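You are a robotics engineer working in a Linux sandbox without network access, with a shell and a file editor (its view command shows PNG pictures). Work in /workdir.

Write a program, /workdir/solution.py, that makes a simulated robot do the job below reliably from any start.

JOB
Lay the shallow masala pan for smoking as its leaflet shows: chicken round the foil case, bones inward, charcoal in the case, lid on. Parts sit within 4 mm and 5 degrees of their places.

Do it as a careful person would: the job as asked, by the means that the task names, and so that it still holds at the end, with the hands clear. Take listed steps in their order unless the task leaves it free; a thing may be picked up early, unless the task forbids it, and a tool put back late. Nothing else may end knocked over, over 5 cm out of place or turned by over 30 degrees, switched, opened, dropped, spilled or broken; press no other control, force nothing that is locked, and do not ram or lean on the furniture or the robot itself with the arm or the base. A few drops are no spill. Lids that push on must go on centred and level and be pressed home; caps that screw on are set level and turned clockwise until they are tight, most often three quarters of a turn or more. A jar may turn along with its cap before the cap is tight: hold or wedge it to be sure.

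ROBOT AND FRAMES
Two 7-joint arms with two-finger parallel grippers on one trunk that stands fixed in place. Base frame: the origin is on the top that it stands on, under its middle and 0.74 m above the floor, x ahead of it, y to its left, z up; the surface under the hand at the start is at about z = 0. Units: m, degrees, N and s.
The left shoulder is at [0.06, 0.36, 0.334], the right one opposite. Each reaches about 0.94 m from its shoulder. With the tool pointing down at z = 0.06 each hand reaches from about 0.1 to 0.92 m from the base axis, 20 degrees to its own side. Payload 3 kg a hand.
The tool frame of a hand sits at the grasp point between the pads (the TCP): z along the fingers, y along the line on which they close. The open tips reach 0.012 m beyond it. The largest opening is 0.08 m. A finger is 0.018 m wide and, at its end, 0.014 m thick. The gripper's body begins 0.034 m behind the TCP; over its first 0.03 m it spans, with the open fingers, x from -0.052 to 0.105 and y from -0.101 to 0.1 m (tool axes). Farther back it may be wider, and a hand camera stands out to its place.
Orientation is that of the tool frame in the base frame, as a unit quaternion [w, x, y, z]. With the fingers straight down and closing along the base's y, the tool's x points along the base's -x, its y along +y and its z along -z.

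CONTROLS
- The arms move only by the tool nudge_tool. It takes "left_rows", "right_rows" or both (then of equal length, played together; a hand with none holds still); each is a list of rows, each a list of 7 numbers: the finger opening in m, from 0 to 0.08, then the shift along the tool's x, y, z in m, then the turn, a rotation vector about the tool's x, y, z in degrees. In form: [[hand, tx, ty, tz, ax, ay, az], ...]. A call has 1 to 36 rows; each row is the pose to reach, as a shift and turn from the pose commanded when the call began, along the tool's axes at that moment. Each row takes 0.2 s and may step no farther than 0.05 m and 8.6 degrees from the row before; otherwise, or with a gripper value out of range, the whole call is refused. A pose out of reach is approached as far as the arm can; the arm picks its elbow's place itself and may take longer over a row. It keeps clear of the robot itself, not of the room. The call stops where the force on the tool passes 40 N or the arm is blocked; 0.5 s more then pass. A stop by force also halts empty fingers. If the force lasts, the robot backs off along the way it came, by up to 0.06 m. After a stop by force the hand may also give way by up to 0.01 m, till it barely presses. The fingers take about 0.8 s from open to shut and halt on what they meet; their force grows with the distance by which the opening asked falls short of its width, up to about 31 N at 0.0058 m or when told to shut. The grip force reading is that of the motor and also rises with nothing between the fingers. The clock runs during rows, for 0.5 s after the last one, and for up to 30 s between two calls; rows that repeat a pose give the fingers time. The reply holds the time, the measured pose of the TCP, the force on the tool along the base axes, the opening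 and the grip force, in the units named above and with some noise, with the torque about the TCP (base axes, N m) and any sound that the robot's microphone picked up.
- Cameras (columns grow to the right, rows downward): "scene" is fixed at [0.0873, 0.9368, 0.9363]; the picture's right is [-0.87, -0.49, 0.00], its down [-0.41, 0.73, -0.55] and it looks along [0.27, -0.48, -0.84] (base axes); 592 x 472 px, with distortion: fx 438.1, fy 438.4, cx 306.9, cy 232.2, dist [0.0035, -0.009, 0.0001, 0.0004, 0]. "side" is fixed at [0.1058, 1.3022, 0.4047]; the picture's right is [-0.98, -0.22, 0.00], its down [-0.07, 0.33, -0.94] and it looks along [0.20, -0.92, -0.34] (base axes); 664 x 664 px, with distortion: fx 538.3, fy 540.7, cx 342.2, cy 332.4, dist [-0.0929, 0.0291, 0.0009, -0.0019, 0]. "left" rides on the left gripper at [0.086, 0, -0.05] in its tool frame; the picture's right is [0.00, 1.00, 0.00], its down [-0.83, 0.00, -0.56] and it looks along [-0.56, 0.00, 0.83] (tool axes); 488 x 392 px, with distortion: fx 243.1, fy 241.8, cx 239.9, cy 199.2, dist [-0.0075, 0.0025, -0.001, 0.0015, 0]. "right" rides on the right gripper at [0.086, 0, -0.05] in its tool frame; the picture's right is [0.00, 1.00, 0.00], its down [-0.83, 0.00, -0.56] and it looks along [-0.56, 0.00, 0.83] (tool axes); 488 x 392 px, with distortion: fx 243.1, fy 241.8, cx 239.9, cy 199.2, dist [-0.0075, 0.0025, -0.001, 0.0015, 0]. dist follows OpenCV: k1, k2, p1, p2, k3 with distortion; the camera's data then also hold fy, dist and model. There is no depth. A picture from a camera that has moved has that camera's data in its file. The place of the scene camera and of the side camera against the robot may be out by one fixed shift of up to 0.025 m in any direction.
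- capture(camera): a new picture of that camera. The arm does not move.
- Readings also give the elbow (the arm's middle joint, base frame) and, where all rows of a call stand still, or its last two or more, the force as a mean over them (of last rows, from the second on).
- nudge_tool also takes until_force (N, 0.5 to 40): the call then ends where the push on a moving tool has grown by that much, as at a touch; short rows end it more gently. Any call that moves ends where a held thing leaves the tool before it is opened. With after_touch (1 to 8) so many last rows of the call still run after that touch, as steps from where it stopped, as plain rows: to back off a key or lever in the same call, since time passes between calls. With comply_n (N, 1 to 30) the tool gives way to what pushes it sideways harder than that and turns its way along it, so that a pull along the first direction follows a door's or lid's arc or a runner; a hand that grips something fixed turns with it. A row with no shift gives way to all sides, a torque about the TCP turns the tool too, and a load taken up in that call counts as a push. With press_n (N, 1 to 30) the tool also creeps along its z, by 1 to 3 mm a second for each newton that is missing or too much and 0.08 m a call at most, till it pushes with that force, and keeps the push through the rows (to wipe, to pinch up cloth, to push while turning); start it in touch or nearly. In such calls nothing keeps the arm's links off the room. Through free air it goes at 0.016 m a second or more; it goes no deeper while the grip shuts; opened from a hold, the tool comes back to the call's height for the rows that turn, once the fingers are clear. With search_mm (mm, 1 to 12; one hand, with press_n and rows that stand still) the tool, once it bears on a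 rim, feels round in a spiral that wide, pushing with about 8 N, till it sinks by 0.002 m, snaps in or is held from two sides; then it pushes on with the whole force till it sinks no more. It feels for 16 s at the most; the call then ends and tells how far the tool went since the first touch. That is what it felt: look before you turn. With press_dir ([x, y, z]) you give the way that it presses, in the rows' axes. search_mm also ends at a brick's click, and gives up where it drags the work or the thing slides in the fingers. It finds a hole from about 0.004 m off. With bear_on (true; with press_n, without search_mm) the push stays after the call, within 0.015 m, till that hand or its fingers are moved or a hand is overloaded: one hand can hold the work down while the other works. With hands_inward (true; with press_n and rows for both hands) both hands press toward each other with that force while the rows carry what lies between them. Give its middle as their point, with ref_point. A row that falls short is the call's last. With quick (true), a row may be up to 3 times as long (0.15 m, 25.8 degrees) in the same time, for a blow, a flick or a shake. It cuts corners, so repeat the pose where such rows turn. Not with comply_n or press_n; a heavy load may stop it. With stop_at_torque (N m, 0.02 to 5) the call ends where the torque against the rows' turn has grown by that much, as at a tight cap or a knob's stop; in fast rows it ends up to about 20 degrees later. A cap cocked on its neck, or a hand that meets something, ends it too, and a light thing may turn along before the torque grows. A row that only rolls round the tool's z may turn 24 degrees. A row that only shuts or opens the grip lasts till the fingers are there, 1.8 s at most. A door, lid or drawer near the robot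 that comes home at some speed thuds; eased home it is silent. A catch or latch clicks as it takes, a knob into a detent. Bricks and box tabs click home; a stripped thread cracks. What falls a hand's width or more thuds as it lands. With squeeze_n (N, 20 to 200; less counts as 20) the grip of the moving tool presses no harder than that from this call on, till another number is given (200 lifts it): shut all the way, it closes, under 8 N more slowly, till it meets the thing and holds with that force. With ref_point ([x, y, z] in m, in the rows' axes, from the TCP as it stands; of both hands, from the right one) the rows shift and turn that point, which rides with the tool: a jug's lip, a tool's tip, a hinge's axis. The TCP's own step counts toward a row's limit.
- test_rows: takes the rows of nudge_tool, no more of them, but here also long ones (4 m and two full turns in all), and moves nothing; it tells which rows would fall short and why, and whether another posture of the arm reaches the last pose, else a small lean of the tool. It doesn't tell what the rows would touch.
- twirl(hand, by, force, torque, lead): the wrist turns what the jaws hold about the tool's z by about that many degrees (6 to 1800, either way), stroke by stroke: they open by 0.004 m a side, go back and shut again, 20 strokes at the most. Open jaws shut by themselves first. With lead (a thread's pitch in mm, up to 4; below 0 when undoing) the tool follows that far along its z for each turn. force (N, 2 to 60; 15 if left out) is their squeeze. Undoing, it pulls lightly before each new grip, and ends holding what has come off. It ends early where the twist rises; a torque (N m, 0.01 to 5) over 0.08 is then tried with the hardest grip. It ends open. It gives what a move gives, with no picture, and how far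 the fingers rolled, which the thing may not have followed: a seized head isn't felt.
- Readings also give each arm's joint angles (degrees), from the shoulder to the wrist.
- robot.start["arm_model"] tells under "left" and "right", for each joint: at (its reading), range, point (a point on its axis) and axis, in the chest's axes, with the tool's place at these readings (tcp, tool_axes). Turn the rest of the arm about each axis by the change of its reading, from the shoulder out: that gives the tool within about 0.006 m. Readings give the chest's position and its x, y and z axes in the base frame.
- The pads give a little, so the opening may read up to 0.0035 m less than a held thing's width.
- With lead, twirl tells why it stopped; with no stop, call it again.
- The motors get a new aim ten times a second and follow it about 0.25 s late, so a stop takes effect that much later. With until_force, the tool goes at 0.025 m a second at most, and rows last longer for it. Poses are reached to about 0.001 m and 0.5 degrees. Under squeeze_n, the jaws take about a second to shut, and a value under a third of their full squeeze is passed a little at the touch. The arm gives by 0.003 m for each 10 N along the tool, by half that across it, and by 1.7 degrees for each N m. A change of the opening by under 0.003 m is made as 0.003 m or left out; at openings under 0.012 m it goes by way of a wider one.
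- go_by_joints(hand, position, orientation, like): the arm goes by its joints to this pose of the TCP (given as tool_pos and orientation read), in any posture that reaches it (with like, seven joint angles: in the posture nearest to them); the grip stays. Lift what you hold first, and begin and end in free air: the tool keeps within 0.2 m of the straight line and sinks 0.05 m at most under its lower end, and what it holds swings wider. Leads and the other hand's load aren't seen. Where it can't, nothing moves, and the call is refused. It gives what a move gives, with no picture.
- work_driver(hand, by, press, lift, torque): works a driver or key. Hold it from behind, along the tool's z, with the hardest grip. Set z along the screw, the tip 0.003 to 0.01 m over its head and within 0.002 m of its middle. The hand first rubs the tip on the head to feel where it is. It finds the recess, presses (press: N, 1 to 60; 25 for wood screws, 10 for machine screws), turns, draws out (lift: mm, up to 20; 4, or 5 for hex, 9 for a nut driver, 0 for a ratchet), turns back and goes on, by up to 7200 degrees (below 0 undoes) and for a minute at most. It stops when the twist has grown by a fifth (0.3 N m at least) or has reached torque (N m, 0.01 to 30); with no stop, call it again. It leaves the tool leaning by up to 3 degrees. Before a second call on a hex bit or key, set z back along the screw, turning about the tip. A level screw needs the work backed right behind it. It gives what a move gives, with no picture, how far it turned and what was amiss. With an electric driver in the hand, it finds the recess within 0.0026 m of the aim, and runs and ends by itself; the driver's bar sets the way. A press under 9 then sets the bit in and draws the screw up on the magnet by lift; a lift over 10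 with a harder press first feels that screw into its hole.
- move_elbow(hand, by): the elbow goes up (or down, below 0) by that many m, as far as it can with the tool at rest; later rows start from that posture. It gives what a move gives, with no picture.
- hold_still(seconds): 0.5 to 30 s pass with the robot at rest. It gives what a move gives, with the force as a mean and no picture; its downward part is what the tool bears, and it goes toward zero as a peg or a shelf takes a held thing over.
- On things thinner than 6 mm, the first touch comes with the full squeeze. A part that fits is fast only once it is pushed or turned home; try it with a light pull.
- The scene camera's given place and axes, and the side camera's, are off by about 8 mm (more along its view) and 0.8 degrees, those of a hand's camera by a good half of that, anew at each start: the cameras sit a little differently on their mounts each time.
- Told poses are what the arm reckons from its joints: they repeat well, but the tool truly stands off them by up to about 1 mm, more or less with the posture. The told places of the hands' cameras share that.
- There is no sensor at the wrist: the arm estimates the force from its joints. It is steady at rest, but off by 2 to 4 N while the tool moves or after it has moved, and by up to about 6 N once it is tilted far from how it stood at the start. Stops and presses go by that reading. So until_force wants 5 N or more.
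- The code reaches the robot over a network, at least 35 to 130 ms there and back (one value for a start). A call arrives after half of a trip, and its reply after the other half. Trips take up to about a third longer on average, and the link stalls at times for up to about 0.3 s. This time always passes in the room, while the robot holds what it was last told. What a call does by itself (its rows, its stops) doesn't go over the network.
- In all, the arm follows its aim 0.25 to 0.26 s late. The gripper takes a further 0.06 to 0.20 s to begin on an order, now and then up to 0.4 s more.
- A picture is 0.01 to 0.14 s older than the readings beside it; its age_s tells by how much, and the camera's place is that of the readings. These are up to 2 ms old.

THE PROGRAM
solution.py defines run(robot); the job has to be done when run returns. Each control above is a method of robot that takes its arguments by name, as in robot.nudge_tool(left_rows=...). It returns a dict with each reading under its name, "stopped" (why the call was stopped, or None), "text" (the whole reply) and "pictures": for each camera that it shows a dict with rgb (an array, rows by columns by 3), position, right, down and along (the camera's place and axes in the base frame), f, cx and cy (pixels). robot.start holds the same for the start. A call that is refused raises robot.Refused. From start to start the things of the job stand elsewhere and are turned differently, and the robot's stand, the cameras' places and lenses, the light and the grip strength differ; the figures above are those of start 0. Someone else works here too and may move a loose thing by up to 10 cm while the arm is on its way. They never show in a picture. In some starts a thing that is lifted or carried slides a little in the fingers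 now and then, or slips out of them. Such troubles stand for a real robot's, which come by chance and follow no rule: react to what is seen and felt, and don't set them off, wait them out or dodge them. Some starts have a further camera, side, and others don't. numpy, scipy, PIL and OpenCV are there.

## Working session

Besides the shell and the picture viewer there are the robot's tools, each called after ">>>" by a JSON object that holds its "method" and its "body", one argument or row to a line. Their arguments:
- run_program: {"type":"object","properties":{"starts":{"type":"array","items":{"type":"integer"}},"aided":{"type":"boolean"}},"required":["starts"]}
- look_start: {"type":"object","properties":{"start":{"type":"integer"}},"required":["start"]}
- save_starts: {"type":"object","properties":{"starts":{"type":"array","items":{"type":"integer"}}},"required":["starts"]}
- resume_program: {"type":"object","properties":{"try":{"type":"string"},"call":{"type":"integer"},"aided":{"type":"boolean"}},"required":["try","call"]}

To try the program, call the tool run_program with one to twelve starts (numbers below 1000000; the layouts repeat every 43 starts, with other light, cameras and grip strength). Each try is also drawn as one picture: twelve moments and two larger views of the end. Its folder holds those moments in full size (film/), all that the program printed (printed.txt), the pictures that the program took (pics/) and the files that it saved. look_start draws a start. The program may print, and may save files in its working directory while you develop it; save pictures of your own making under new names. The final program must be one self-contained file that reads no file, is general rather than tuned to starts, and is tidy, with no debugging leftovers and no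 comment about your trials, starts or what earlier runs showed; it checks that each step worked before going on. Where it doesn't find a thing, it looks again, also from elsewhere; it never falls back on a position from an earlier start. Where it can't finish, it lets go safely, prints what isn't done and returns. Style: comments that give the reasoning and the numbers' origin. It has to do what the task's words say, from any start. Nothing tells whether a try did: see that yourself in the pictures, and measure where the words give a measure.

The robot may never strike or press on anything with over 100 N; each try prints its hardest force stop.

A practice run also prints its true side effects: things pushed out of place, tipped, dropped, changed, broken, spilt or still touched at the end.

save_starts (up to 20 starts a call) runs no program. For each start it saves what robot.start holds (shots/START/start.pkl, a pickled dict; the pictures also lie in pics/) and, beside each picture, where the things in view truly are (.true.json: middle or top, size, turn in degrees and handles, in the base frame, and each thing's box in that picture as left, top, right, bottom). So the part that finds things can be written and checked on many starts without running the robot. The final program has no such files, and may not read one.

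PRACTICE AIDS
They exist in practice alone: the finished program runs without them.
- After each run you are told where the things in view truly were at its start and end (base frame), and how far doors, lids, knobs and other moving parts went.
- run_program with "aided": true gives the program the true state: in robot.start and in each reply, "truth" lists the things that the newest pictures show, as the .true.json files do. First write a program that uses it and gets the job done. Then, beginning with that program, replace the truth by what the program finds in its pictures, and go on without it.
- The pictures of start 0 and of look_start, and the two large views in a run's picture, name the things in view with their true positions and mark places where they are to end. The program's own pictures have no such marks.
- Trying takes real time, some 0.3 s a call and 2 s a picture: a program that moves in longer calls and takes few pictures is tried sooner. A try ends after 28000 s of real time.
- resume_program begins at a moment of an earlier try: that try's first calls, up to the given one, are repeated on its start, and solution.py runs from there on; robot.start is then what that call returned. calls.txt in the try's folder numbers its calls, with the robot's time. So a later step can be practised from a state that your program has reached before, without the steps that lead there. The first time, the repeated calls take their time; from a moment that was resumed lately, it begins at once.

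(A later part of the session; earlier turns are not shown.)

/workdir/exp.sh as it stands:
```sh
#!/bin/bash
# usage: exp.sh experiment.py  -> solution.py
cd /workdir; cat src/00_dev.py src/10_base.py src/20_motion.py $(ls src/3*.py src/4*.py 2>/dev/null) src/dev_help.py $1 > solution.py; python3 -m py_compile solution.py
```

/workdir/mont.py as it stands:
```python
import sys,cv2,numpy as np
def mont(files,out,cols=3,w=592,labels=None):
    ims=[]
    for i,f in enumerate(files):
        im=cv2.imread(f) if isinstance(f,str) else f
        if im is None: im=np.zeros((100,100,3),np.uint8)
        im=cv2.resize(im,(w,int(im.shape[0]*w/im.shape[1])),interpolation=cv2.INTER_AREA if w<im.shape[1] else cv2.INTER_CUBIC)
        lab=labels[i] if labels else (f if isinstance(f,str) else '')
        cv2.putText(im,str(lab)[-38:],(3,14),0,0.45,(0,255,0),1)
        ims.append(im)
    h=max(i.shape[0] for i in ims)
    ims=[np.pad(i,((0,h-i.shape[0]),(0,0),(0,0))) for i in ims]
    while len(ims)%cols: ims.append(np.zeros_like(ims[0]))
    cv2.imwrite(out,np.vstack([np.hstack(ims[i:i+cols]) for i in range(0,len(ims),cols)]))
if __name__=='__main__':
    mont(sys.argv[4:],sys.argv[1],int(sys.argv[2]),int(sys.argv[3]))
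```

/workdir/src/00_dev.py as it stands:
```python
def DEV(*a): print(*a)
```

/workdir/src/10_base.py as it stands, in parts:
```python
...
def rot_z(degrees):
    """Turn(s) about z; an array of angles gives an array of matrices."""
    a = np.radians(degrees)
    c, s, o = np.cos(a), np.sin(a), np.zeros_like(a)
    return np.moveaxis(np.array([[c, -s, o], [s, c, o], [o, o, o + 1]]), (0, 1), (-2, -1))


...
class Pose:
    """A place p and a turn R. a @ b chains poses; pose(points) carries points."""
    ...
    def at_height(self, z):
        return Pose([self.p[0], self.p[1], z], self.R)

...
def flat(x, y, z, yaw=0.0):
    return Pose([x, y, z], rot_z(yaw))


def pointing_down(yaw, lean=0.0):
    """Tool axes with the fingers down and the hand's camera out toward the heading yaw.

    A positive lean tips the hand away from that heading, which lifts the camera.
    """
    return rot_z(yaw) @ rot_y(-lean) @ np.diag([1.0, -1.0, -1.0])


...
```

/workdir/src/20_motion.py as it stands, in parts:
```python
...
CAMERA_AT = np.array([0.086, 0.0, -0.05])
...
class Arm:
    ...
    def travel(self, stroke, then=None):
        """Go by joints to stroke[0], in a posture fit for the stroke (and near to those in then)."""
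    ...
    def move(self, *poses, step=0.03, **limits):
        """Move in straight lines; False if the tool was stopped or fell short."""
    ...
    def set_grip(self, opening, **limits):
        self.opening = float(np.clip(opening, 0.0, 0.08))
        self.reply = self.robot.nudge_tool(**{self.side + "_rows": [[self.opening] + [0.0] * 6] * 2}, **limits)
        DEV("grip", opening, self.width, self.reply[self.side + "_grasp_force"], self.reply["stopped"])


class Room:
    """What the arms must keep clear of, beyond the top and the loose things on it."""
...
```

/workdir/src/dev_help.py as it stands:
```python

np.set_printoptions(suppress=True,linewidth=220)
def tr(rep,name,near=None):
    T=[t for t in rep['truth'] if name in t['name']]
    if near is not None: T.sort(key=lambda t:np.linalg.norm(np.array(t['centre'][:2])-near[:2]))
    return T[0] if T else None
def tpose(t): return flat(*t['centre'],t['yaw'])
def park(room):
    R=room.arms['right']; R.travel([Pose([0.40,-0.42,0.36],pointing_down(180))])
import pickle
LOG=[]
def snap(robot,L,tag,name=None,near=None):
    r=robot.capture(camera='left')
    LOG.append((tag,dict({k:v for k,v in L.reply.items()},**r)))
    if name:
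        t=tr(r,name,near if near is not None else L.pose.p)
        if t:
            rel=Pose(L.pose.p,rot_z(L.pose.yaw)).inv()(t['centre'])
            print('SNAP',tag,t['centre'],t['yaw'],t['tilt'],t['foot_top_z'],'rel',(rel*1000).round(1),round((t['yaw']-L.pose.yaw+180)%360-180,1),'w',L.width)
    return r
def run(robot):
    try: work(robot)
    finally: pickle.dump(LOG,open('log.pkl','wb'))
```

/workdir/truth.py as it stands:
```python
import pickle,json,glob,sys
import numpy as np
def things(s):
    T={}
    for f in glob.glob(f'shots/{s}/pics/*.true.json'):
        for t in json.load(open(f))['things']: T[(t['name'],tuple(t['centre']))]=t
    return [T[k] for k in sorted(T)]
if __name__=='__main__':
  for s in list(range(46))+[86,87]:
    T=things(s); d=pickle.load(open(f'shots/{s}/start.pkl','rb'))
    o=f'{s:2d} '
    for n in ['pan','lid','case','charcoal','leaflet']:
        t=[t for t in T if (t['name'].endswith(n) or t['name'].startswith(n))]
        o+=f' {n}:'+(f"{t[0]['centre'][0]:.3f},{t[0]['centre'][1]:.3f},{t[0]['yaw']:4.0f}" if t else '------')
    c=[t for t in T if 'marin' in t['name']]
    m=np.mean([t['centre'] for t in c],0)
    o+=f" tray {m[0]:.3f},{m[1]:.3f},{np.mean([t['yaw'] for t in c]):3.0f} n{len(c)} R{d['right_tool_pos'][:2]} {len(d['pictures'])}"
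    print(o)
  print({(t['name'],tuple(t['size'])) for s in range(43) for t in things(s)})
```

>>> {"method": "run_program", "body": {
  "starts": [1],
  "aided": true
}}

```text
start 1: the program ran to its end; ended at 168 s after 160 calls; force stops 0; side effects: none; picture: runs/012_start1/film.png
truly, at the start (base frame, m): shallow masala pan middle [0.303, 0.458, 0.038], turned -1.0 degrees; marinated drumstick middle [0.227, 0.814, 0.019], turned -2.0 degrees; marinated drumstick middle [0.229, 0.746, 0.019], turned -2.0 degrees; marinated thigh chunk middle [0.23, 0.678, 0.02], turned -2.0 degrees; marinated drumstick middle [0.325, 0.817, 0.019], turned 2.0 degrees; marinated drumstick middle [0.327, 0.749, 0.019], turned 2.0 degrees; marinated thigh chunk middle [0.328, 0.681, 0.02], turned 2.0 degrees; marinated drumstick middle [0.423, 0.82, 0.019], turned 6.0 degrees; marinated drumstick middle [0.425, 0.752, 0.019], turned 6.0 degrees; marinated thigh chunk middle [0.426, 0.684, 0.02], turned 6.0 degrees; pleated foil case middle [0.49, 0.121, 0.015], turned -113.0 degrees; charcoal chunk middle [0.509, 0.343, 0.012], turned 102.0 degrees; domed pan lid middle [0.304, 0.179, 0.029], turned -88.0 degrees; green tikka cube middle [0.446, -0.055, 0.026], turned -83.0 degrees; smoking leaflet middle [0.627, 0.653, 0.133], turned -89.0 degrees; green tikka cube middle [0.446, -0.125, 0.026], turned -97.0 degrees
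truly, at the end (base frame, m): shallow masala pan middle [0.303, 0.458, 0.038], turned -1.0 degrees; marinated drumstick middle [0.226, 0.814, 0.019], turned -3.0 degrees; marinated drumstick middle [0.227, 0.746, 0.019], turned -3.0 degrees; marinated thigh chunk middle [0.23, 0.678, 0.02], turned -2.0 degrees; marinated drumstick middle [0.325, 0.817, 0.019], turned 1.0 degrees; marinated drumstick middle [0.326, 0.751, 0.019], turned 7.0 degrees; marinated thigh chunk middle [0.328, 0.681, 0.02], turned 2.0 degrees; marinated drumstick middle [0.424, 0.819, 0.019], turned 8.0 degrees; marinated drumstick middle [0.424, 0.752, 0.019], turned 7.0 degrees; marinated thigh chunk middle [0.426, 0.684, 0.02], turned 6.0 degrees; pleated foil case middle [0.49, 0.121, 0.015], turned -113.0 degrees; charcoal chunk middle [0.509, 0.343, 0.012], turned 102.0 degrees; domed pan lid middle [0.304, 0.179, 0.029], turned -88.0 degrees; steel chicken tray middle [0.326, 0.747, 0.006], turned -88.0 degrees; smoking leaflet middle [0.627, 0.653, 0.133], turned -89.0 degrees; green tikka cube middle [0.446, -0.055, 0.026], turned -83.0 degrees
 0.0 None
move [0.426  0.8194 0.08  ] [-0.1  0.8 -0.5] 0.4 [-77.  31.  27. 124.  73.  13.  62.] [-0.3, 0.2, -1.9] 0.0443 None
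move [0.426  0.8194 0.05  ] [-1.4  1.  -0.4] 0.2 [-78.  36.  28. 122.  77.  10.  55.] [1.0, -1.3, -3.4] 0.0443 None
move [0.426  0.8194 0.021 ] [-1.4  0.9 -0.1] 0.2 [-78.  41.  28. 119.  81.   9.  49.] [-1.5, -0.3, -2.4] 0.0443 None
FORCE [-1.5, -0.3, -2.4] [-0.0014  0.0009 -0.0001]
grip 0 0.0302 17.4 None
SNAP 10 held [0.423, 0.819, 0.019] 8.0 0 [0.004, 0.035] rel [-1.9 -1.1 -2. ] 0.2 w 0.0302
move [0.426  0.8194 0.07  ] [-1.2  0.4 -0.2] 0.2 [-76.  32.  26. 123.  75.  12.  59.] [0.1, 0.0, -3.1] 0.0302 None
SNAP 10 up [0.424, 0.819, 0.068] 8.0 0 [0.053, 0.084] rel [-0.9 -0.7 -1.8] 0.2 w 0.0302
move [0.426  0.8194 0.033 ] [-0.8  0.6  0.2] 0.2 [-79.  39.  29. 120.  79.   9.  52.] [0.1, -1.5, -1.5] 0.0302 None
move [0.426  0.8194 0.0215] [-1.   0.6 -0.7] 0.2 [-79.  41.  29. 119.  81.   8.  49.] [1.2, -0.9, -2.5] 0.0302 None
grip 0.0392 0.0392 0.1 None
move [0.426  0.8194 0.08  ] [-1.   0.4 -1. ] 0.3 [-77.  31.  26. 124.  74.  13.  61.] [-1.1, -1.3, -2.1] 0.0392 None
SNAP 10 set [0.424, 0.819, 0.019] 8.0 0 [0.004, 0.035] rel [ -1.1  -0.7 -60. ] 0.1 w 0.0392
RESULT [ 1.  -0.1  0. ] 0.0
TEST 0.006 0.004 40 [0.425 0.752 0.019] 7.0
grip 0.044 0.0443 0.0 None
move [0.431  0.7527 0.08  ] [0.  1.7 0.3] 0.4 [-83.  29.  36. 130. 100.  11.  36.] [0.5, -0.9, -2.4] 0.0443 None
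move [0.431  0.7527 0.05  ] [-0.7  1.3  0.1] 0.3 [-81.  34.  34. 127. 106.  12.  28.] [-0.3, -1.2, -0.5] 0.0443 None
move [0.431  0.7527 0.023 ] [-0.8  0.8 -0.3] 0.5 [-79.  38.  32. 124. 110.  11.  21.] [0.9, -0.5, -0.4] 0.0443 None
FORCE [0.9, -0.5, -0.4] [-0.0008  0.0008 -0.0003]
grip 0 0.032 18.1 None
SNAP 11 held [0.424, 0.752, 0.019] 7.0 0 [0.004, 0.035] rel [-6.3 -0.5 -3.8] -0.2 w 0.032
move [0.431  0.7527 0.07  ] [-1.4  0.4 -0.6] 0.5 [-82.  30.  36. 129. 103.  11.  32.] [0.9, -0.4, -0.9] 0.032 None
SNAP 11 up [0.424, 0.752, 0.066] 7.0 0 [0.051, 0.081] rel [-5.7 -0.4 -3.4] -0.1 w 0.032
move [0.431  0.7527 0.035 ] [-0.4  0.9 -0.3] 0.5 [-81.  36.  33. 125. 109.  11.  23.] [-0.3, -1.2, -3.2] 0.032 None
move [0.431  0.7527 0.0235] [-0.7  0.7 -0.7] 0.4 [-80.  38.  32. 124. 111.  11.  20.] [-0.7, -0.5, -0.8] 0.032 None
grip 0.041 0.041 0.1 None
move [0.431  0.7527 0.08  ] [-1.1  0.7 -0.3] 0.4 [-83.  29.  37. 130. 100.  11.  35.] [1.0, -0.3, -1.1] 0.041 None
SNAP 11 set [0.424, 0.752, 0.019] 7.0 0 [0.004, 0.035] rel [ -6.   -0.6 -60.7] -0.2 w 0.041
RESULT [-1.   0.1  0. ] 0.0
```

```bash
cd /workdir; grep -E "^(SNAP.*(held|up)|RESULT|TEST|FORCE|REF|test [^e])" runs/012_start1/printed.txt | cut -c1-150
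```

```text
TEST 0.003 0.002 35 [0.227 0.814 0.019] -2.0
FORCE [0.6, -0.1, -0.7] [-0.0009  0.0008  0.0004]
SNAP 0 held [0.227, 0.814, 0.019] -2.0 0 [0.004, 0.035] rel [-2.2 -0.8 -2.6] -0.0 w 0.0306
SNAP 0 up [0.226, 0.814, 0.067] -2.0 0 [0.052, 0.083] rel [-2.1 -0.6 -3.1] -0.1 w 0.0306
RESULT [-1. -0.  0.] 0.0
TEST 0.003 0.002 35 [0.229 0.746 0.019] -2.0
FORCE [0.1, -0.7, -1.5] [-0.0017  0.0005  0.0006]
SNAP 1 held [0.229, 0.746, 0.019] -3.0 0 [0.004, 0.035] rel [-1.3 -0.4 -2.7] -1.1 w 0.0302
SNAP 1 up [0.23, 0.746, 0.068] -3.0 0 [0.053, 0.083] rel [-1.2 -0.2 -2.3] -1.1 w 0.0302
RESULT [-0.  1.  0.] -1.0
TEST 0.0 0.002 35 [0.325 0.817 0.019] 2.0
FORCE [0.8, 0.6, -0.8] [-0.0009  0.0006  0.0004]
SNAP 2 held [0.325, 0.817, 0.019] 1.0 0 [0.004, 0.035] rel [ 0.9 -0.5 -2.5] -1.1 w 0.0295
SNAP 2 up [0.325, 0.817, 0.068] 2.0 0 [0.053, 0.084] rel [ 1.1 -0.2 -2.1] -0.1 w 0.0295
RESULT [0. 0. 0.] -1.0
TEST 0.006 0.002 40 [0.327 0.749 0.019] 2.0
FORCE [-0.1, -0.2, 0.4] [-0.0011  0.0006  0.0008]
SNAP 3 held [0.326, 0.749, 0.02] 2.0 1 [0.004, 0.035] rel [-5.8 -0.4 -1.1] 0.0 w 0.0313
SNAP 3 up [0.327, 0.749, 0.069] 2.0 1 [0.053, 0.084] rel [-5.3  0.1 -0.8] 0.0 w 0.0313
RESULT [0. 0. 0.] 0.0
TEST 0.003 0.004 35 [0.423 0.82  0.019] 6.000000000000001
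FORCE [-1.1, -0.8, -1.4] [-0.0009  0.0005  0.0003]
SNAP 4 held [0.423, 0.82, 0.019] 6.0 0 [0.004, 0.035] rel [-2.2 -0.7 -4. ] 0.2 w 0.031
SNAP 4 up [0.423, 0.819, 0.067] 8.0 1 [0.051, 0.082] rel [-1.5 -1.5 -2.9] 2.1 w 0.0302
RESULT [-0.1 -1.   0. ] 1.9999999999999991
TEST 0.016 0.004 35 [0.425 0.752 0.019] 6.000000000000001
FORCE [0.9, -0.4, -1.6] [-0.0005  0.0008 -0.0001]
SNAP 5 held [0.425, 0.752, 0.019] 7.0 0 [0.004, 0.035] rel [-15.6  -0.9  -4. ] 1.0 w 0.032
SNAP 5 up [0.424, 0.752, 0.066] 7.0 0 [0.051, 0.081] rel [-15.7  -0.1  -3.7] 1.1 w 0.032
RESULT [0. 0. 0.] 0.9999999999999991
TEST 0.0 0.001 40 [0.226 0.814 0.019] -2.0
FORCE [1.0, -0.9, -2.0] [-0.0009  0.0003  0.0006]
SNAP 6 held [0.226, 0.814, 0.019] -3.0 0 [0.004, 0.035] rel [ 1.  -0.3 -1.6] -1.3 w 0.0295
SNAP 6 up [0.226, 0.814, 0.069] -3.0 0 [0.053, 0.084] rel [ 1.  -0.3 -0.6] -1.3 w 0.0295
RESULT [0. 0. 0.] -1.0
TEST -0.003 0.002 35 [0.226 0.747 0.019] -3.0000000000000004
FORCE [-0.1, 0.8, -2.7] [-0.0014  0.0008  0.0004]
SNAP 7 held [0.226, 0.747, 0.019] -3.0 0 [0.004, 0.035] rel [ 4.  -0.4 -2.3] 0.0 w 0.0284
SNAP 7 up [0.226, 0.747, 0.068] -3.0 0 [0.053, 0.084] rel [ 3.8 -0.3 -2.3] -0.0 w 0.0284
RESULT [1.  0.1 0. ] 4.440892098500626e-16
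TEST 0.003 0.0 35 [0.325 0.817 0.019] 1.0
FORCE [0.3, 0.5, 0.7] [-0.001   0.0007  0.0005]
SNAP 8 held [0.325, 0.817, 0.019] 1.0 0 [0.004, 0.035] rel [-2.1 -0.7 -0.5] -0.1 w 0.0302
SNAP 8 up [0.326, 0.817, 0.07] 1.0 0 [0.054, 0.085] rel [-1.2 -0.6  0.2] 0.1 w 0.0302
RESULT [0. 0. 0.] 0.0
TEST -0.025 0.002 35 [0.327 0.749 0.019] 2.0
FORCE [0.0, 0.5, 6.1] [-0.0007  0.0011  0.0022]
SNAP 9 held [0.327, 0.752, 0.019] 6.0 0 [0.004, 0.035] rel [26.   1.7 -4.4] 4.0 w 0.0173
SNAP 9 up [0.328, 0.751, 0.066] 6.0 1 [0.05, 0.082] rel [27.3  1.7 -4.1] 3.9 w 0.0173
RESULT [0.1 2.  0. ] 4.0
TEST 0.003 0.002 35 [0.423 0.819 0.019] 8.0
FORCE [-1.5, -0.3, -2.4] [-0.0014  0.0009 -0.0001]
SNAP 10 held [0.423, 0.819, 0.019] 8.0 0 [0.004, 0.035] rel [-1.9 -1.1 -2. ] 0.2 w 0.0302
SNAP 10 up [0.424, 0.819, 0.068] 8.0 0 [0.053, 0.084] rel [-0.9 -0.7 -1.8] 0.2 w 0.0302
RESULT [ 1.  -0.1  0. ] 0.0
TEST 0.006 0.004 40 [0.425 0.752 0.019] 7.0
FORCE [0.9, -0.5, -0.4] [-0.0008  0.0008 -0.0003]
SNAP 11 held [0.424, 0.752, 0.019] 7.0 0 [0.004, 0.035] rel [-6.3 -0.5 -3.8] -0.2 w 0.032
SNAP 11 up [0.424, 0.752, 0.066] 7.0 0 [0.051, 0.081] rel [-5.7 -0.4 -3.4] -0.1 w 0.032
RESULT [-1.   0.1  0. ] 0.0
```

```bash
cd /workdir; cat rect.py | head -60; ls v; python3 mont.py v/a.png 3 640 v/leaf_006003.png v/leaf_006022.png v/leaf_006017.png v/leaf_006013.png runs/006_start1/pics/039_left.png runs/006_start1/pics/041_left.png
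```

```text
from lib import *
from scipy.optimize import least_squares
import glob
# leaflet plane by matching rectified views of the same panel
def plane(par):
    d,t,yaw=par
    R=rz(yaw); n=R@np.array([np.cos(np.radians(t)),0,-np.sin(np.radians(t))]); right=R@np.array([0,-1.,0]); dn=R@np.array([-np.sin(np.radians(t)),0,-np.cos(np.radians(t))])
    O=np.array([0.53+d,0.653,0])-right*0.21-dn*0.3
    return O,right,dn
def rect(c,par,u0,v0,w,h,res):
    O,r,d=plane(par); u,v=np.meshgrid(u0+(np.arange(int(w/res))-int(w/res)/2)*res,v0+(np.arange(int(h/res))-int(h/res)/2)*res)
    uv=c.proj(O+u[...,None]*r+v[...,None]*d).astype(np.float32)
    return cv2.remap(c.rgb,uv[...,0],uv[...,1],cv2.INTER_LANCZOS4)
if __name__=='__main__':
    fs=sorted(glob.glob('runs/005_start1/pics/*left.png'))[1:]+sorted(glob.glob('runs/006_start1/pics/*left.png'))[1:10]
    cams=[loadcam(f) for f in fs]
    sift=cv2.SIFT_create(contrastThreshold=0.02); par0=[0,27.8,1]
    res=0.0004; F=[]
    O,r,d=plane(par0)
    for c in cams:
        im=rect(c,par0,0.21,0.15,0.42,0.30,res)
        m=np.full(c.rgb.shape[:2],255,np.uint8); m[262:,:165]=0; m[262:,320:]=0
        c2=Cam(dict(position=c.p,right=c.R[0],down=c.R[1],along=c.R[2],f=c.K[0,0],fy=c.K[1,1],cx=c.K[0,2],cy=c.K[1,2],dist=c.d,rgb=m))
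        mm=cv2.erode((rect(c2,par0,0.21,0.15,0.42,0.30,res)>250).astype(np.uint8),np.ones((15,15)))
        k,de=sift.detectAndCompute(cv2.cvtColor(im,cv2.COLOR_RGB2GRAY),mm)
        p=np.array([x.pt for x in k])*res
        F.append((p,de,c.proj(O+p[:,:1]*r+p[:,1:]*d)))
    M=[]
    for i in range(len(cams)):
        for j in range(i):
            for a,b in cv2.BFMatcher().knnMatch(F[i][1],F[j][1],k=2):
                if a.distance<0.6*b.distance and np.linalg.norm(F[i][0][a.queryIdx]-F[j][0][a.trainIdx])<0.01: M.append((i,j,*F[i][2][a.queryIdx],*F[j][2][a.trainIdx]))
    M=np.array(M); print(len(M))
    I=M[:,0].astype(int); J=M[:,1].astype(int)
    def loc(idx,uv): return np.array([cams[i].R@cams[i].ray(p) for i,p in zip(idx,uv)])
    A=loc(I,M[:,2:4]); B=loc(J,M[:,4:6]); Rs=np.array([c.R for c in cams]); Ps=np.array([c.p for c in cams])
    def f(x):
        O,r,d=plane(x[:3]); n=np.cross(r,d); Q=Rot.from_rotvec(x[3:6],degrees=True).as_matrix(); out=[]
        for idx,L in ((I,A),(J,B)):
            ray=np.einsum('nij,ni->nj',Rs[idx],L@Q.T); p=Ps[idx]+np.einsum('nij,i->nj',Rs[idx],x[6:9])
            X=p+ray*(((O-p)@n)/(ray@n))[:,None]; out.append(np.c_[X@r,X@d])
        return np.r_[((out[0]-out[1])*1000).ravel(),x[6:9]*200,x[6]*1e6]
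    s=least_squares(f,par0+[0]*6,loss='soft_l1',f_scale=0.3,x_scale=[.001,1,1,1,1,1,.001,.001,.001]); print(s.x.round(4),np.median(abs(s.fun)))
    np.save('leaf1.npy',s.x)
    Q=Rot.from_rotvec(s.x[3:6],degrees=True).as_matrix()
    for c in cams: c.p=c.p+c.R.T@s.x[6:9]; c.R=Q.T@c.R
    names=[f[5:8]+f[-12:-9] for f in fs]; C=dict(zip(names,cams))
    for nm,u,v in (('006013',0.31,0.255),('006015',0.31,0.255),('006017',0.11,0.25),('006003',0.16,0.165),('006022',0.16,0.165),('006008',0.26,0.08),('006010',0.36,0.08)):
        im=rect(C[nm],s.x[:3],u,v,0.10,0.08,0.00008); cv2.imwrite(f'v/leaf_{nm}.png',np.clip(im[...,::-1]*(230/np.percentile(im,95)),0,255).astype(np.uint8))
a.png
b.png
leaf_006003.png
leaf_006008.png
leaf_006010.png
leaf_006013.png
leaf_006015.png
leaf_006017.png
leaf_006022.png
```

View /workdir/v/a.png

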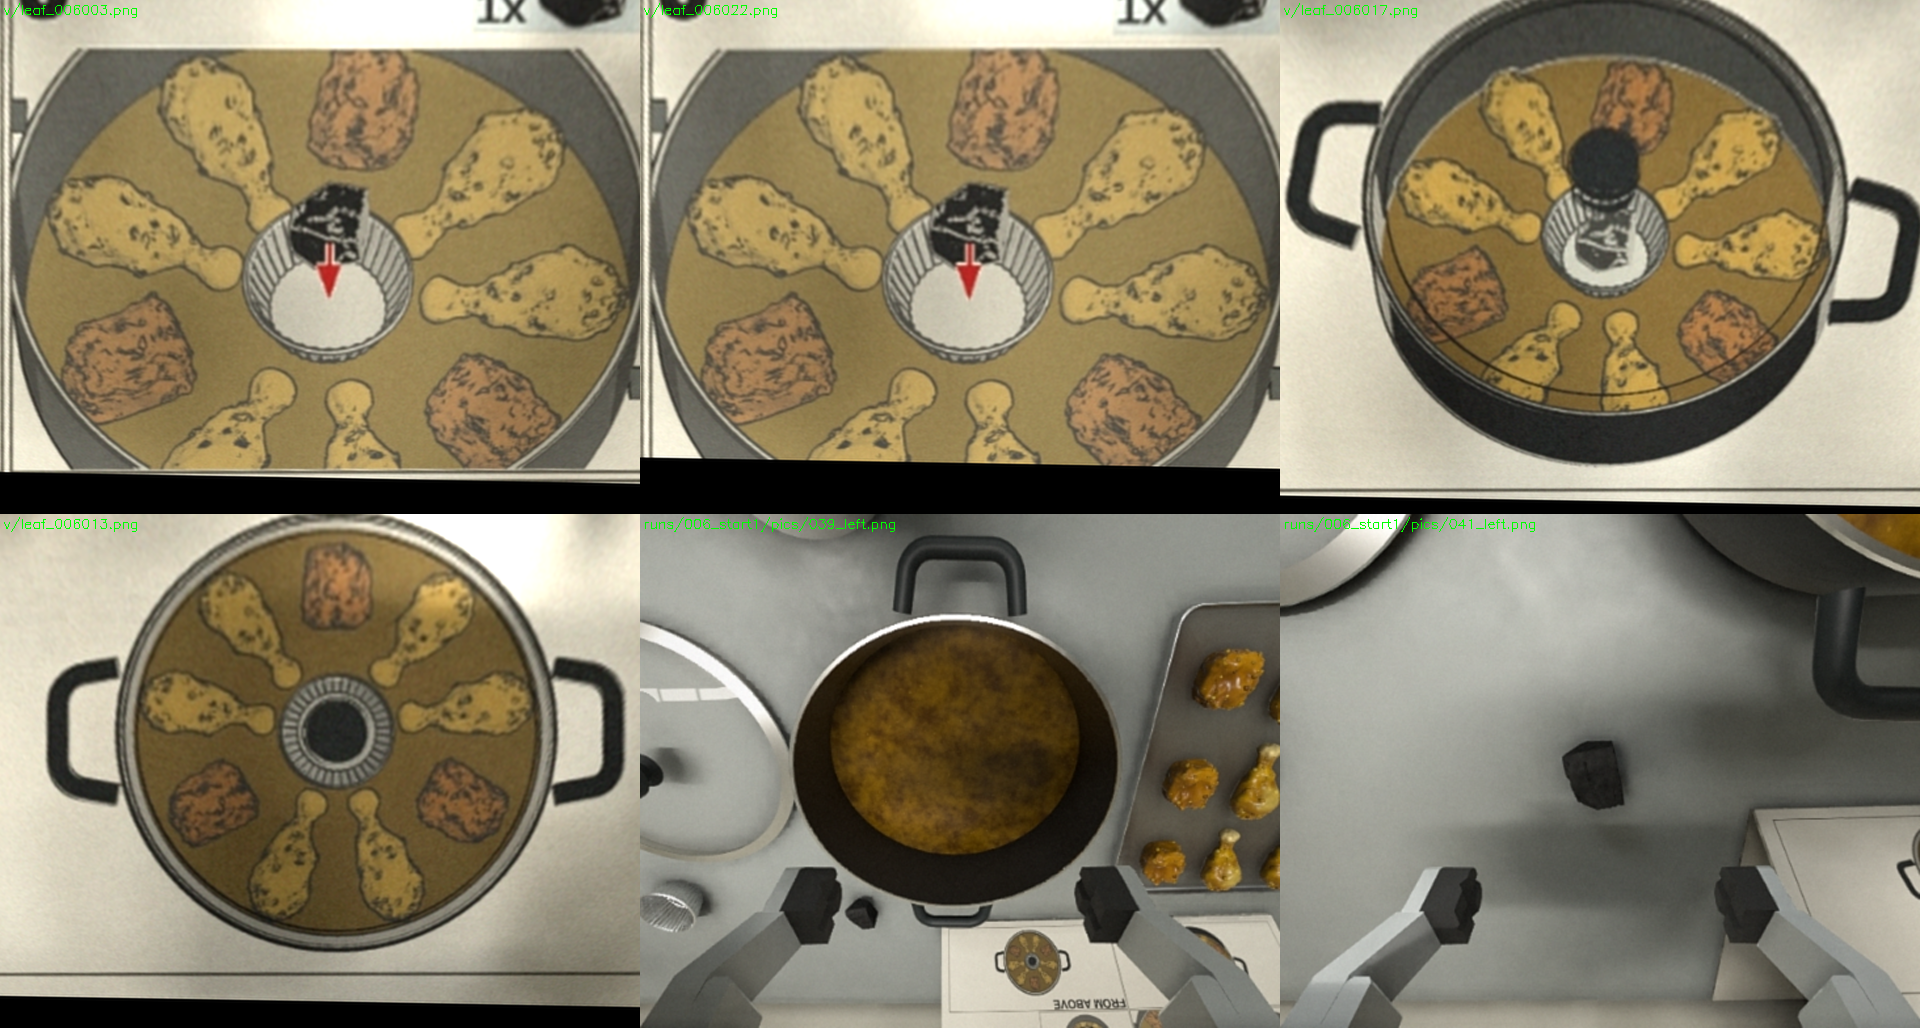

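```bash
cd /workdir; python3 truth.py | cut -c1-175 | head -46
```

```text
 0  pan:0.336,0.457,   0 lid:0.237,0.158,  83 case:0.562,0.346,   3 charcoal:0.447,0.028, -53 leaflet:------ tray 0.297,0.728,  0 n9 R[0.6061, 0.0213] 4
 1  pan:0.303,0.458,  -1 lid:0.304,0.179, -88 case:0.490,0.121,-113 charcoal:0.509,0.343, 102 leaflet:0.627,0.653, -89 tray 0.327,0.749,  2 n9 R[0.6357, 0.0036] 4
 2  pan:0.318,0.457,   3 lid:0.328,0.177, -92 case:0.600,0.370,-109 charcoal:0.541,0.216, -27 leaflet:------ tray 0.333,0.736, -5 n9 R[0.592, 0.0499] 4
 3  pan:0.337,0.447,  -3 lid:0.215,0.140,-178 case:0.520,0.174,  23 charcoal:0.399,0.226,-118 leaflet:------ tray 0.302,0.747,  5 n9 R[0.4851, 0.0095] 4
 4  pan:0.336,0.529,  -5 lid:0.249,0.228,   2 case:0.508,0.222,-103 charcoal:0.588,0.442,-165 leaflet:------ tray 0.304,0.803, -1 n9 R[0.4768, 0.0893] 4
 5  pan:0.324,0.451,   3 lid:0.317,0.155, -90 case:0.596,0.245,   0 charcoal:0.560,0.363, 146 leaflet:------ tray 0.318,0.746, -8 n9 R[0.5352, 0.0013] 4
 6  pan:0.312,0.502,   5 lid:0.263,0.184,  92 case:0.676,0.266,  11 charcoal:0.499,0.149,  53 leaflet:------ tray 0.346,0.806,  5 n9 R[0.615, 0.0086] 4
 7  pan:0.327,0.454,-178 lid:0.319,0.156, -81 case:0.572,0.289,  28 charcoal:0.572,0.168, 146 leaflet:------ tray 0.359,0.755, -2 n9 R[0.5483, 0.0241] 4
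 8  pan:0.331,0.459,   0 lid:0.293,0.155,-178 case:0.572,0.275,-121 charcoal:0.455,0.275, -96 leaflet:------ tray 0.243,0.740, -5 n9 R[0.5973, 0.0135] 4
 9  pan:0.339,0.457,  -1 lid:0.239,0.162, -99 case:0.562,0.299,-167 charcoal:0.440,0.261,-152 leaflet:------ tray 0.323,0.758, -1 n9 R[0.4843, 0.0173] 4
10  pan:0.326,0.458,  -2 lid:0.251,0.156, -82 case:0.591,0.299, 165 charcoal:0.540,0.135, 133 leaflet:------ tray 0.337,0.766, -1 n9 R[0.4834, 0.0354] 4
11  pan:0.300,0.464,  -1 lid:0.249,0.154, 163 case:0.556,0.354,  68 charcoal:0.659,0.229, 151 leaflet:------ tray 0.356,0.732, -4 n9 R[0.544, 0.0961] 4
12  pan:0.335,0.444,   0 lid:0.274,0.145, -85 case:0.580,0.353,  44 charcoal:0.534,0.183,-116 leaflet:------ tray 0.319,0.733,-11 n9 R[0.5491, 0.1076] 4
13  pan:0.322,0.459,  -3 lid:0.268,0.163, -86 case:0.511,0.271, -86 charcoal:0.560,0.341,  -2 leaflet:------ tray 0.324,0.740, -4 n9 R[0.484, 0.0363] 4
14  pan:0.330,0.460,  -3 lid:0.381,0.136,  85 case:0.647,0.230,  21 charcoal:0.615,0.319,-117 leaflet:------ tray 0.301,0.743,  1 n9 R[0.5917, 0.0361] 4
15  pan:0.296,0.446,  -3 lid:0.205,0.142,  91 case:0.463,0.200, 144 charcoal:0.460,0.023, -92 leaflet:0.634,-0.380, -90 tray 0.293,0.733,  8 n9 R[0.6942, -0.36] 4
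16  pan:0.335,0.455,   0 lid:0.251,0.172, 178 case:0.640,0.257,   9 charcoal:0.587,0.337,  -5 leaflet:------ tray 0.317,0.738,-12 n9 R[0.625, 0.0516] 4
17  pan:0.319,0.419,   1 lid:0.242,0.135, -85 case:0.530,0.226,  58 charcoal:0.439,0.091, -54 leaflet:0.634,-0.380, -90 tray 0.283,0.731, 15 n9 R[0.6945, -0.3601] 4
18  pan:0.346,0.453,   0 lid:0.338,0.162,  85 case:0.621,0.381, -37 charcoal:0.591,0.251,-179 leaflet:------ tray 0.340,0.730, -3 n9 R[0.554, 0.0784] 4
19  pan:0.302,0.463,   1 lid:0.363,0.158, -81 case:0.591,0.351, -77 charcoal:0.623,0.229,-138 leaflet:------ tray 0.352,0.742, -5 n9 R[0.4788, 0.0793] 4
20  pan:0.326,0.460,   2 lid:0.207,0.158,  91 case:0.545,0.153, -94 charcoal:0.459,0.227,  59 leaflet:------ tray 0.353,0.743,  5 n9 R[0.5969, 0.0632] 4
21  pan:0.334,0.453,  -2 lid:0.224,0.167, -94 case:0.496,0.201, -93 charcoal:0.429,0.127, -85 leaflet:0.625,0.637, -88 tray 0.318,0.767,  1 n9 R[0.5512, 0.0998] 4
22  pan:0.323,0.453,  -1 lid:0.291,0.153,-105 case:0.529,0.113, -46 charcoal:0.548,0.360, -92 leaflet:------ tray 0.260,0.733,  5 n9 R[0.5968, 0.009] 4
23  pan:0.345,0.450,   0 lid:0.308,0.161, 177 case:0.589,0.132,  79 charcoal:0.586,0.289, 119 leaflet:------ tray 0.305,0.711, -1 n9 R[0.5544, 0.0779] 4
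24  pan:0.317,0.457,   1 lid:0.301,0.161,-177 case:0.586,0.281, -19 charcoal:0.506,0.187,-175 leaflet:------ tray 0.262,0.750,  2 n9 R[0.6301, 0.0483] 4
25  pan:0.326,0.449,   0 lid:0.288,0.174, -91 case:0.573,0.321, 122 charcoal:0.459,0.123, -84 leaflet:------ tray 0.342,0.768, -1 n9 R[0.4852, 0.007] 4
26  pan:0.345,0.450,   0 lid:0.247,0.140,-178 case:0.609,0.236, -74 charcoal:0.580,0.144,  27 leaflet:------ tray 0.348,0.746,  1 n9 R[0.5399, 0.0847] 4
27  pan:0.314,0.450,   4 lid:0.234,0.156, -85 case:0.488,0.245, 129 charcoal:0.645,0.299,-148 leaflet:------ tray 0.319,0.756,  0 n9 R[0.5468, 0.0376] 4
28  pan:0.326,0.464,  -1 lid:0.249,0.140,  -6 case:0.655,0.250,  56 charcoal:0.470,0.296, 128 leaflet:------ tray 0.360,0.726,  2 n9 R[0.5334, 0.0474] 4
29  pan:0.333,0.059,  -2 lid:0.352,-0.246,-104 case:0.596,-0.287, 135 charcoal:0.637,-0.117, 110 leaflet:0.628,0.237, -91 tray 0.348,0.364, -2 n9 R[0.4852, -0.0156] 4
30  pan:0.329,0.434,   8 lid:0.268,0.143, -89 case:0.625,0.240,   1 charcoal:0.447,0.093, -64 leaflet:------ tray 0.360,0.752, -1 n9 R[0.5536, 0.0847] 4
31  pan:0.321,0.503,  -3 lid:0.332,0.210, -97 case:0.590,0.329,-172 charcoal:0.535,0.192, 105 leaflet:------ tray 0.261,0.774,  0 n9 R[0.4799, 0.0724] 4
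32  pan:0.338,0.062,  -1 lid:0.342,-0.228, -86 case:0.636,-0.051,-172 charcoal:0.525,-0.273, -67 leaflet:0.623,0.244, -89 tray 0.334,0.339,  0 n9 R[0.561, -0.0192] 4
33  pan:0.321,0.535,   0 lid:0.312,0.239, -84 case:0.570,0.341, -56 charcoal:0.579,0.489,  68 leaflet:------ tray 0.256,0.800, -4 n9 R[0.5218, 0.0149] 4
34  pan:0.345,0.450,   0 lid:0.242,0.144,   0 case:0.607,0.326,-145 charcoal:0.569,0.129,   9 leaflet:------ tray 0.330,0.738,  1 n9 R[0.5914, 0.0773] 4
35  pan:0.327,0.452, 174 lid:0.313,0.146,-177 case:0.514,0.262, 179 charcoal:0.618,0.298, -30 leaflet:------ tray 0.315,0.738, -2 n9 R[0.5583, 0.0481] 4
36  pan:0.340,0.455,  -2 lid:0.242,0.149, -97 case:0.485,0.172,  26 charcoal:0.588,0.342, -96 leaflet:------ tray 0.227,0.744,  0 n9 R[0.4836, 0.0401] 4
37  pan:0.345,0.450,   0 lid:0.306,0.160,  83 case:0.525,0.135,  53 charcoal:0.590,0.218,-122 leaflet:------ tray 0.311,0.745, 10 n9 R[0.5685, 0.0914] 4
38  pan:0.321,0.504,  -3 lid:0.281,0.180, -86 case:0.517,0.215, -87 charcoal:0.547,0.380,  64 leaflet:------ tray 0.335,0.784, -5 n9 R[0.5524, 0.0912] 4
39  pan:0.332,0.443,   4 lid:0.214,0.138,  84 case:0.525,0.236, -82 charcoal:0.433,0.098,  39 leaflet:------ tray 0.331,0.729, -7 n9 R[0.5977, 0.0473] 4
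40  pan:0.336,0.455,  -2 lid:0.254,0.153,-170 case:0.596,0.189,-125 charcoal:0.631,0.102, -89 leaflet:------ tray 0.261,0.729, -1 n9 R[0.5576, 0.0458] 4
41  pan:0.327,0.442,   1 lid:0.300,0.155, -92 case:0.559,0.321,  -2 charcoal:0.500,0.134, -40 leaflet:------ tray 0.304,0.744, -3 n9 R[0.5531, 0.0863] 4
42  pan:0.319,0.451,   1 lid:0.249,0.157, -95 case:0.531,0.182, 153 charcoal:0.600,0.318,  37 leaflet:------ tray 0.281,0.720,  4 n9 R[0.5528, 0.0888] 4
43  pan:0.336,0.457,   0 lid:0.237,0.158,  83 case:0.562,0.346,   3 charcoal:0.447,0.028, -53 leaflet:------ tray 0.297,0.728,  0 n9 R[0.517, 0.0309] 4
44  pan:0.303,0.458,  -2 lid:0.304,0.178, -88 case:0.490,0.120,-113 charcoal:0.509,0.342, 102 leaflet:------ tray 0.327,0.749,  2 n9 R[0.5364, 0.0594] 4
45  pan:0.318,0.457,   3 lid:0.328,0.177, -92 case:0.600,0.370,-109 charcoal:0.541,0.216, -27 leaflet:------ tray 0.333,0.736, -5 n9 R[0.5491, 0.1102] 4Traceback (most recent call last):
  File "/workdir/truth.py", line 19, in <module>
    print({(t['name'],tuple(t['size'])) for s in range(43) for t in things(s)})
                            ~^^^^^^^^
KeyError: 'size'
```

```bash
cd /workdir; cat >> src/dev_help.py <<'E'
def view_pose(t,az,el,d):
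    R=pointing_down(az,el-56); cam=np.array(t)+rot_z(az)@[d*np.cos(np.radians(el)),0,d*np.sin(np.radians(el))]
    return Pose(cam-R@CAMERA_AT,R)
def setup(robot):
    room=Room(robot); S=robot.start
    lf=tr(S,'smoking'); p=tr(S,'masala')
    room.leaflet=flat(*lf['centre'][:2],0,lf['yaw']+90)@flat(-0.0965,0,0) if lf else flat(0.53,p['centre'][1]+0.19,0)
    park(room)
    return room,room.arms['left'],S
E
cat > e4.py <<'E'
def orbit(robot,L,t,tag,name,d):
    L.set_grip(0.08)
    for az in (180,225,270,315,0,45,90,135):
        for el in (85,55,25):
            if el==85 and az%90: continue
            g=view_pose(t,az,el,d)
            try: L.travel([g.at_height(0.13),g])
            except Failed as e: print('SKIP',az,el); continue
            L.move(g); snap(robot,L,f'{tag} {az} {el}',name,np.array(t)); L.move(g.at_height(0.13))
def carry(robot,L,a,b,w):
    L.set_grip(w); L.travel([a.at_height(0.14),a]); L.move(a.at_height(a.p[2]+0.03)); L.move(a,step=0.008); L.set_grip(0,squeeze_n=20); snap(robot,L,'held')
    L.move(a.at_height(0.14)); L.travel([b.at_height(0.14),b]); L.move(b.at_height(b.p[2]+0.015)); L.move(b,step=0.003); L.set_grip(L.width+0.012); L.move(b.at_height(0.14),step=0.015)
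def work(robot):
    room,L,S=setup(robot); spot=np.array([0.53,0.18])
    c=tr(S,'charcoal'); print(c)
    a=Pose([*c['centre'][:2],0.016],pointing_down(c['yaw']+90)); b=Pose([*spot,0.0165],pointing_down(180))
    carry(robot,L,a,b,0.05); orbit(robot,L,[*spot,0.012],'coal','charcoal',0.11)
    carry(robot,L,b,a,0.05)
    for name,w in (('drum',0.044),('thigh',0.056)):
        t=sorted([t for t in S['truth'] if name in t['name']],key=lambda t:t['centre'][0])[0]
        G=Pose([0.012,0,0.004],pointing_down(180)) if name=='drum' else Pose([0,0,0.004],pointing_down(90))
        a=tpose(t)@G; b=flat(*spot,t['centre'][2]-0.0035,0)@G
        carry(robot,L,a,b,w if name=='drum' else 0.066); orbit(robot,L,[*spot,0.015],name,name,0.125)
        if name=='drum': carry(robot,L,b,a,w)
E
./exp.sh e4.py
```

```text
(no output)
```

>>> {"method": "run_program", "body": {
  "starts": [33],
  "aided": true
}}

```text
start 33: the program crashed; ended at 5 s after 4 calls; force stops 0; side effects: none; picture: runs/013_start33/film.png
truly, at the start (base frame, m): shallow masala pan middle [0.321, 0.535, 0.038], turned 0.0 degrees; marinated drumstick middle [0.163, 0.874, 0.019], turned -8.0 degrees; marinated drumstick middle [0.158, 0.806, 0.019], turned -8.0 degrees; marinated thigh chunk middle [0.153, 0.738, 0.02], turned -8.0 degrees; marinated drumstick middle [0.26, 0.867, 0.019], turned -4.0 degrees; marinated drumstick middle [0.256, 0.8, 0.019], turned -4.0 degrees; marinated thigh chunk middle [0.251, 0.732, 0.02], turned -4.0 degrees; marinated drumstick middle [0.358, 0.861, 0.019], turned 0.0 degrees; marinated drumstick middle [0.354, 0.793, 0.019], turned 0.0 degrees; marinated thigh chunk middle [0.349, 0.725, 0.02], turned 0.0 degrees; pleated foil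 case middle [0.57, 0.341, 0.015], turned -56.0 degrees; charcoal chunk middle [0.579, 0.489, 0.012], turned 68.0 degrees; domed pan lid middle [0.312, 0.239, 0.029], turned -84.0 degrees; green tikka cube middle [0.445, 0.045, 0.026], turned -83.0 degrees; green tikka cube middle [0.446, -0.025, 0.026], turned -97.0 degrees; green tikka cube middle [0.446, -0.095, 0.026], turned -90.0 degrees
truly, at the end (base frame, m): shallow masala pan middle [0.321, 0.535, 0.038], turned 0.0 degrees; marinated drumstick middle [0.163, 0.874, 0.019], turned -8.0 degrees; marinated drumstick middle [0.158, 0.806, 0.019], turned -8.0 degrees; marinated thigh chunk middle [0.153, 0.738, 0.02], turned -8.0 degrees; marinated drumstick middle [0.26, 0.867, 0.019], turned -4.0 degrees; marinated drumstick middle [0.256, 0.8, 0.019], turned -4.0 degrees; marinated thigh chunk middle [0.251, 0.732, 0.02], turned -4.0 degrees; marinated drumstick middle [0.358, 0.861, 0.019], turned 0.0 degrees; marinated drumstick middle [0.354, 0.793, 0.019], turned 0.0 degrees; marinated thigh chunk middle [0.349, 0.725, 0.02], turned 0.0 degrees; pleated foil case middle [0.57, 0.341, 0.015], turned -56.0 degrees; charcoal chunk middle [0.579, 0.489, 0.012], turned 68.0 degrees; domed pan lid middle [0.312, 0.239, 0.029], turned -84.0 degrees; skewer peg board middle [0.345, -0.435, 0.012], turned -90.0 degrees; three-armed handle middle [0.337, -0.56, 0.016], turned -90.0 degrees; kebab stand leaflet middle [0.634, -0.28, 0.133], turned -90.0 degrees
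leg [ 16. -15.  -1. 129.  -3.  66.  17.] [ 0. -0. -0. -0.  0.  0. -0.] None 1.4
leg [ -2. -38.  -7. 150.  -4.  68.  -6.] [-0. -0.  0.  0.  0. -0.  0.] None 3.0
move [ 0.4  -0.42  0.36] [ 0.6 -0.3 -0.2] 0.1 [ -2. -38.  -7. 150.  -4.  68.  -6.] [-1.5, -0.2, 1.6] 0.0799 None
{'name': 'charcoal chunk', 'centre': [0.579, 0.489, 0.012], 'size': [0.027, 0.024, 0.034], 'yaw': 68.0, 'tilt': 92, 'foot_top_z': [-0.001, 0.025]}
grip 0.05 0.0499 0.1 None
Traceback (most recent call last):
  File "solution.py", line 415, in run
    try: work(robot)
         ~~~~^^^^^^^
  File "solution.py", line 442, in work
    carry(robot,L,a,b,0.05); orbit(robot,L,[*spot,0.012],'coal','charcoal',0.11)
    ~~~~~^^^^^^^^^^^^^^^^^^
  File "solution.py", line 436, in carry
    L.set_grip(w); L.travel([a.at_height(0.14),a]); L.move(a.at_height(a.p[2]+0.03)); L.move(a,step=0.008); L.set_grip(0,squeeze_n=20); snap(robot,L,'held')
                   ~~~~~~~~^^^^^^^^^^^^^^^^^^^^^^^
  File "solution.py", line 316, in travel
    raise Failed("the %s arm finds no way to %s" % (self.side, stroke[-1].p.round(3)))
<run_path>.Failed: the left arm finds no way to [0.579 0.489 0.016]
```

```bash
cd /workdir; ls runs; grep -E "^(SNAP|SKIP|REF|test [^e])" runs/013_start33/printed.txt | cut -c1-90 | awk 'NR%6==1 || /SKIP|REF|test/'; ls runs/013_start33
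```

```text
004_start1
005_start1
006_start1
007_start1
008_start1
009_start1
010_start1
011_start1
012_start1
013_start33
calls.txt
film
film.png
log.pkl
pics
printed.txt
solution.py
```

```bash
cd /workdir; sed -i "s/spot=np.array(\[0.53,0.18\])/spot=np.array([0.52,0.16])/; s/    carry(robot,L,b,a,0.05)/    carry(robot,L,b,Pose([0.66,0.0,0.0165],pointing_down(180)),0.05)/" e4.py; ./exp.sh e4.py
```

```text
(no output)
```

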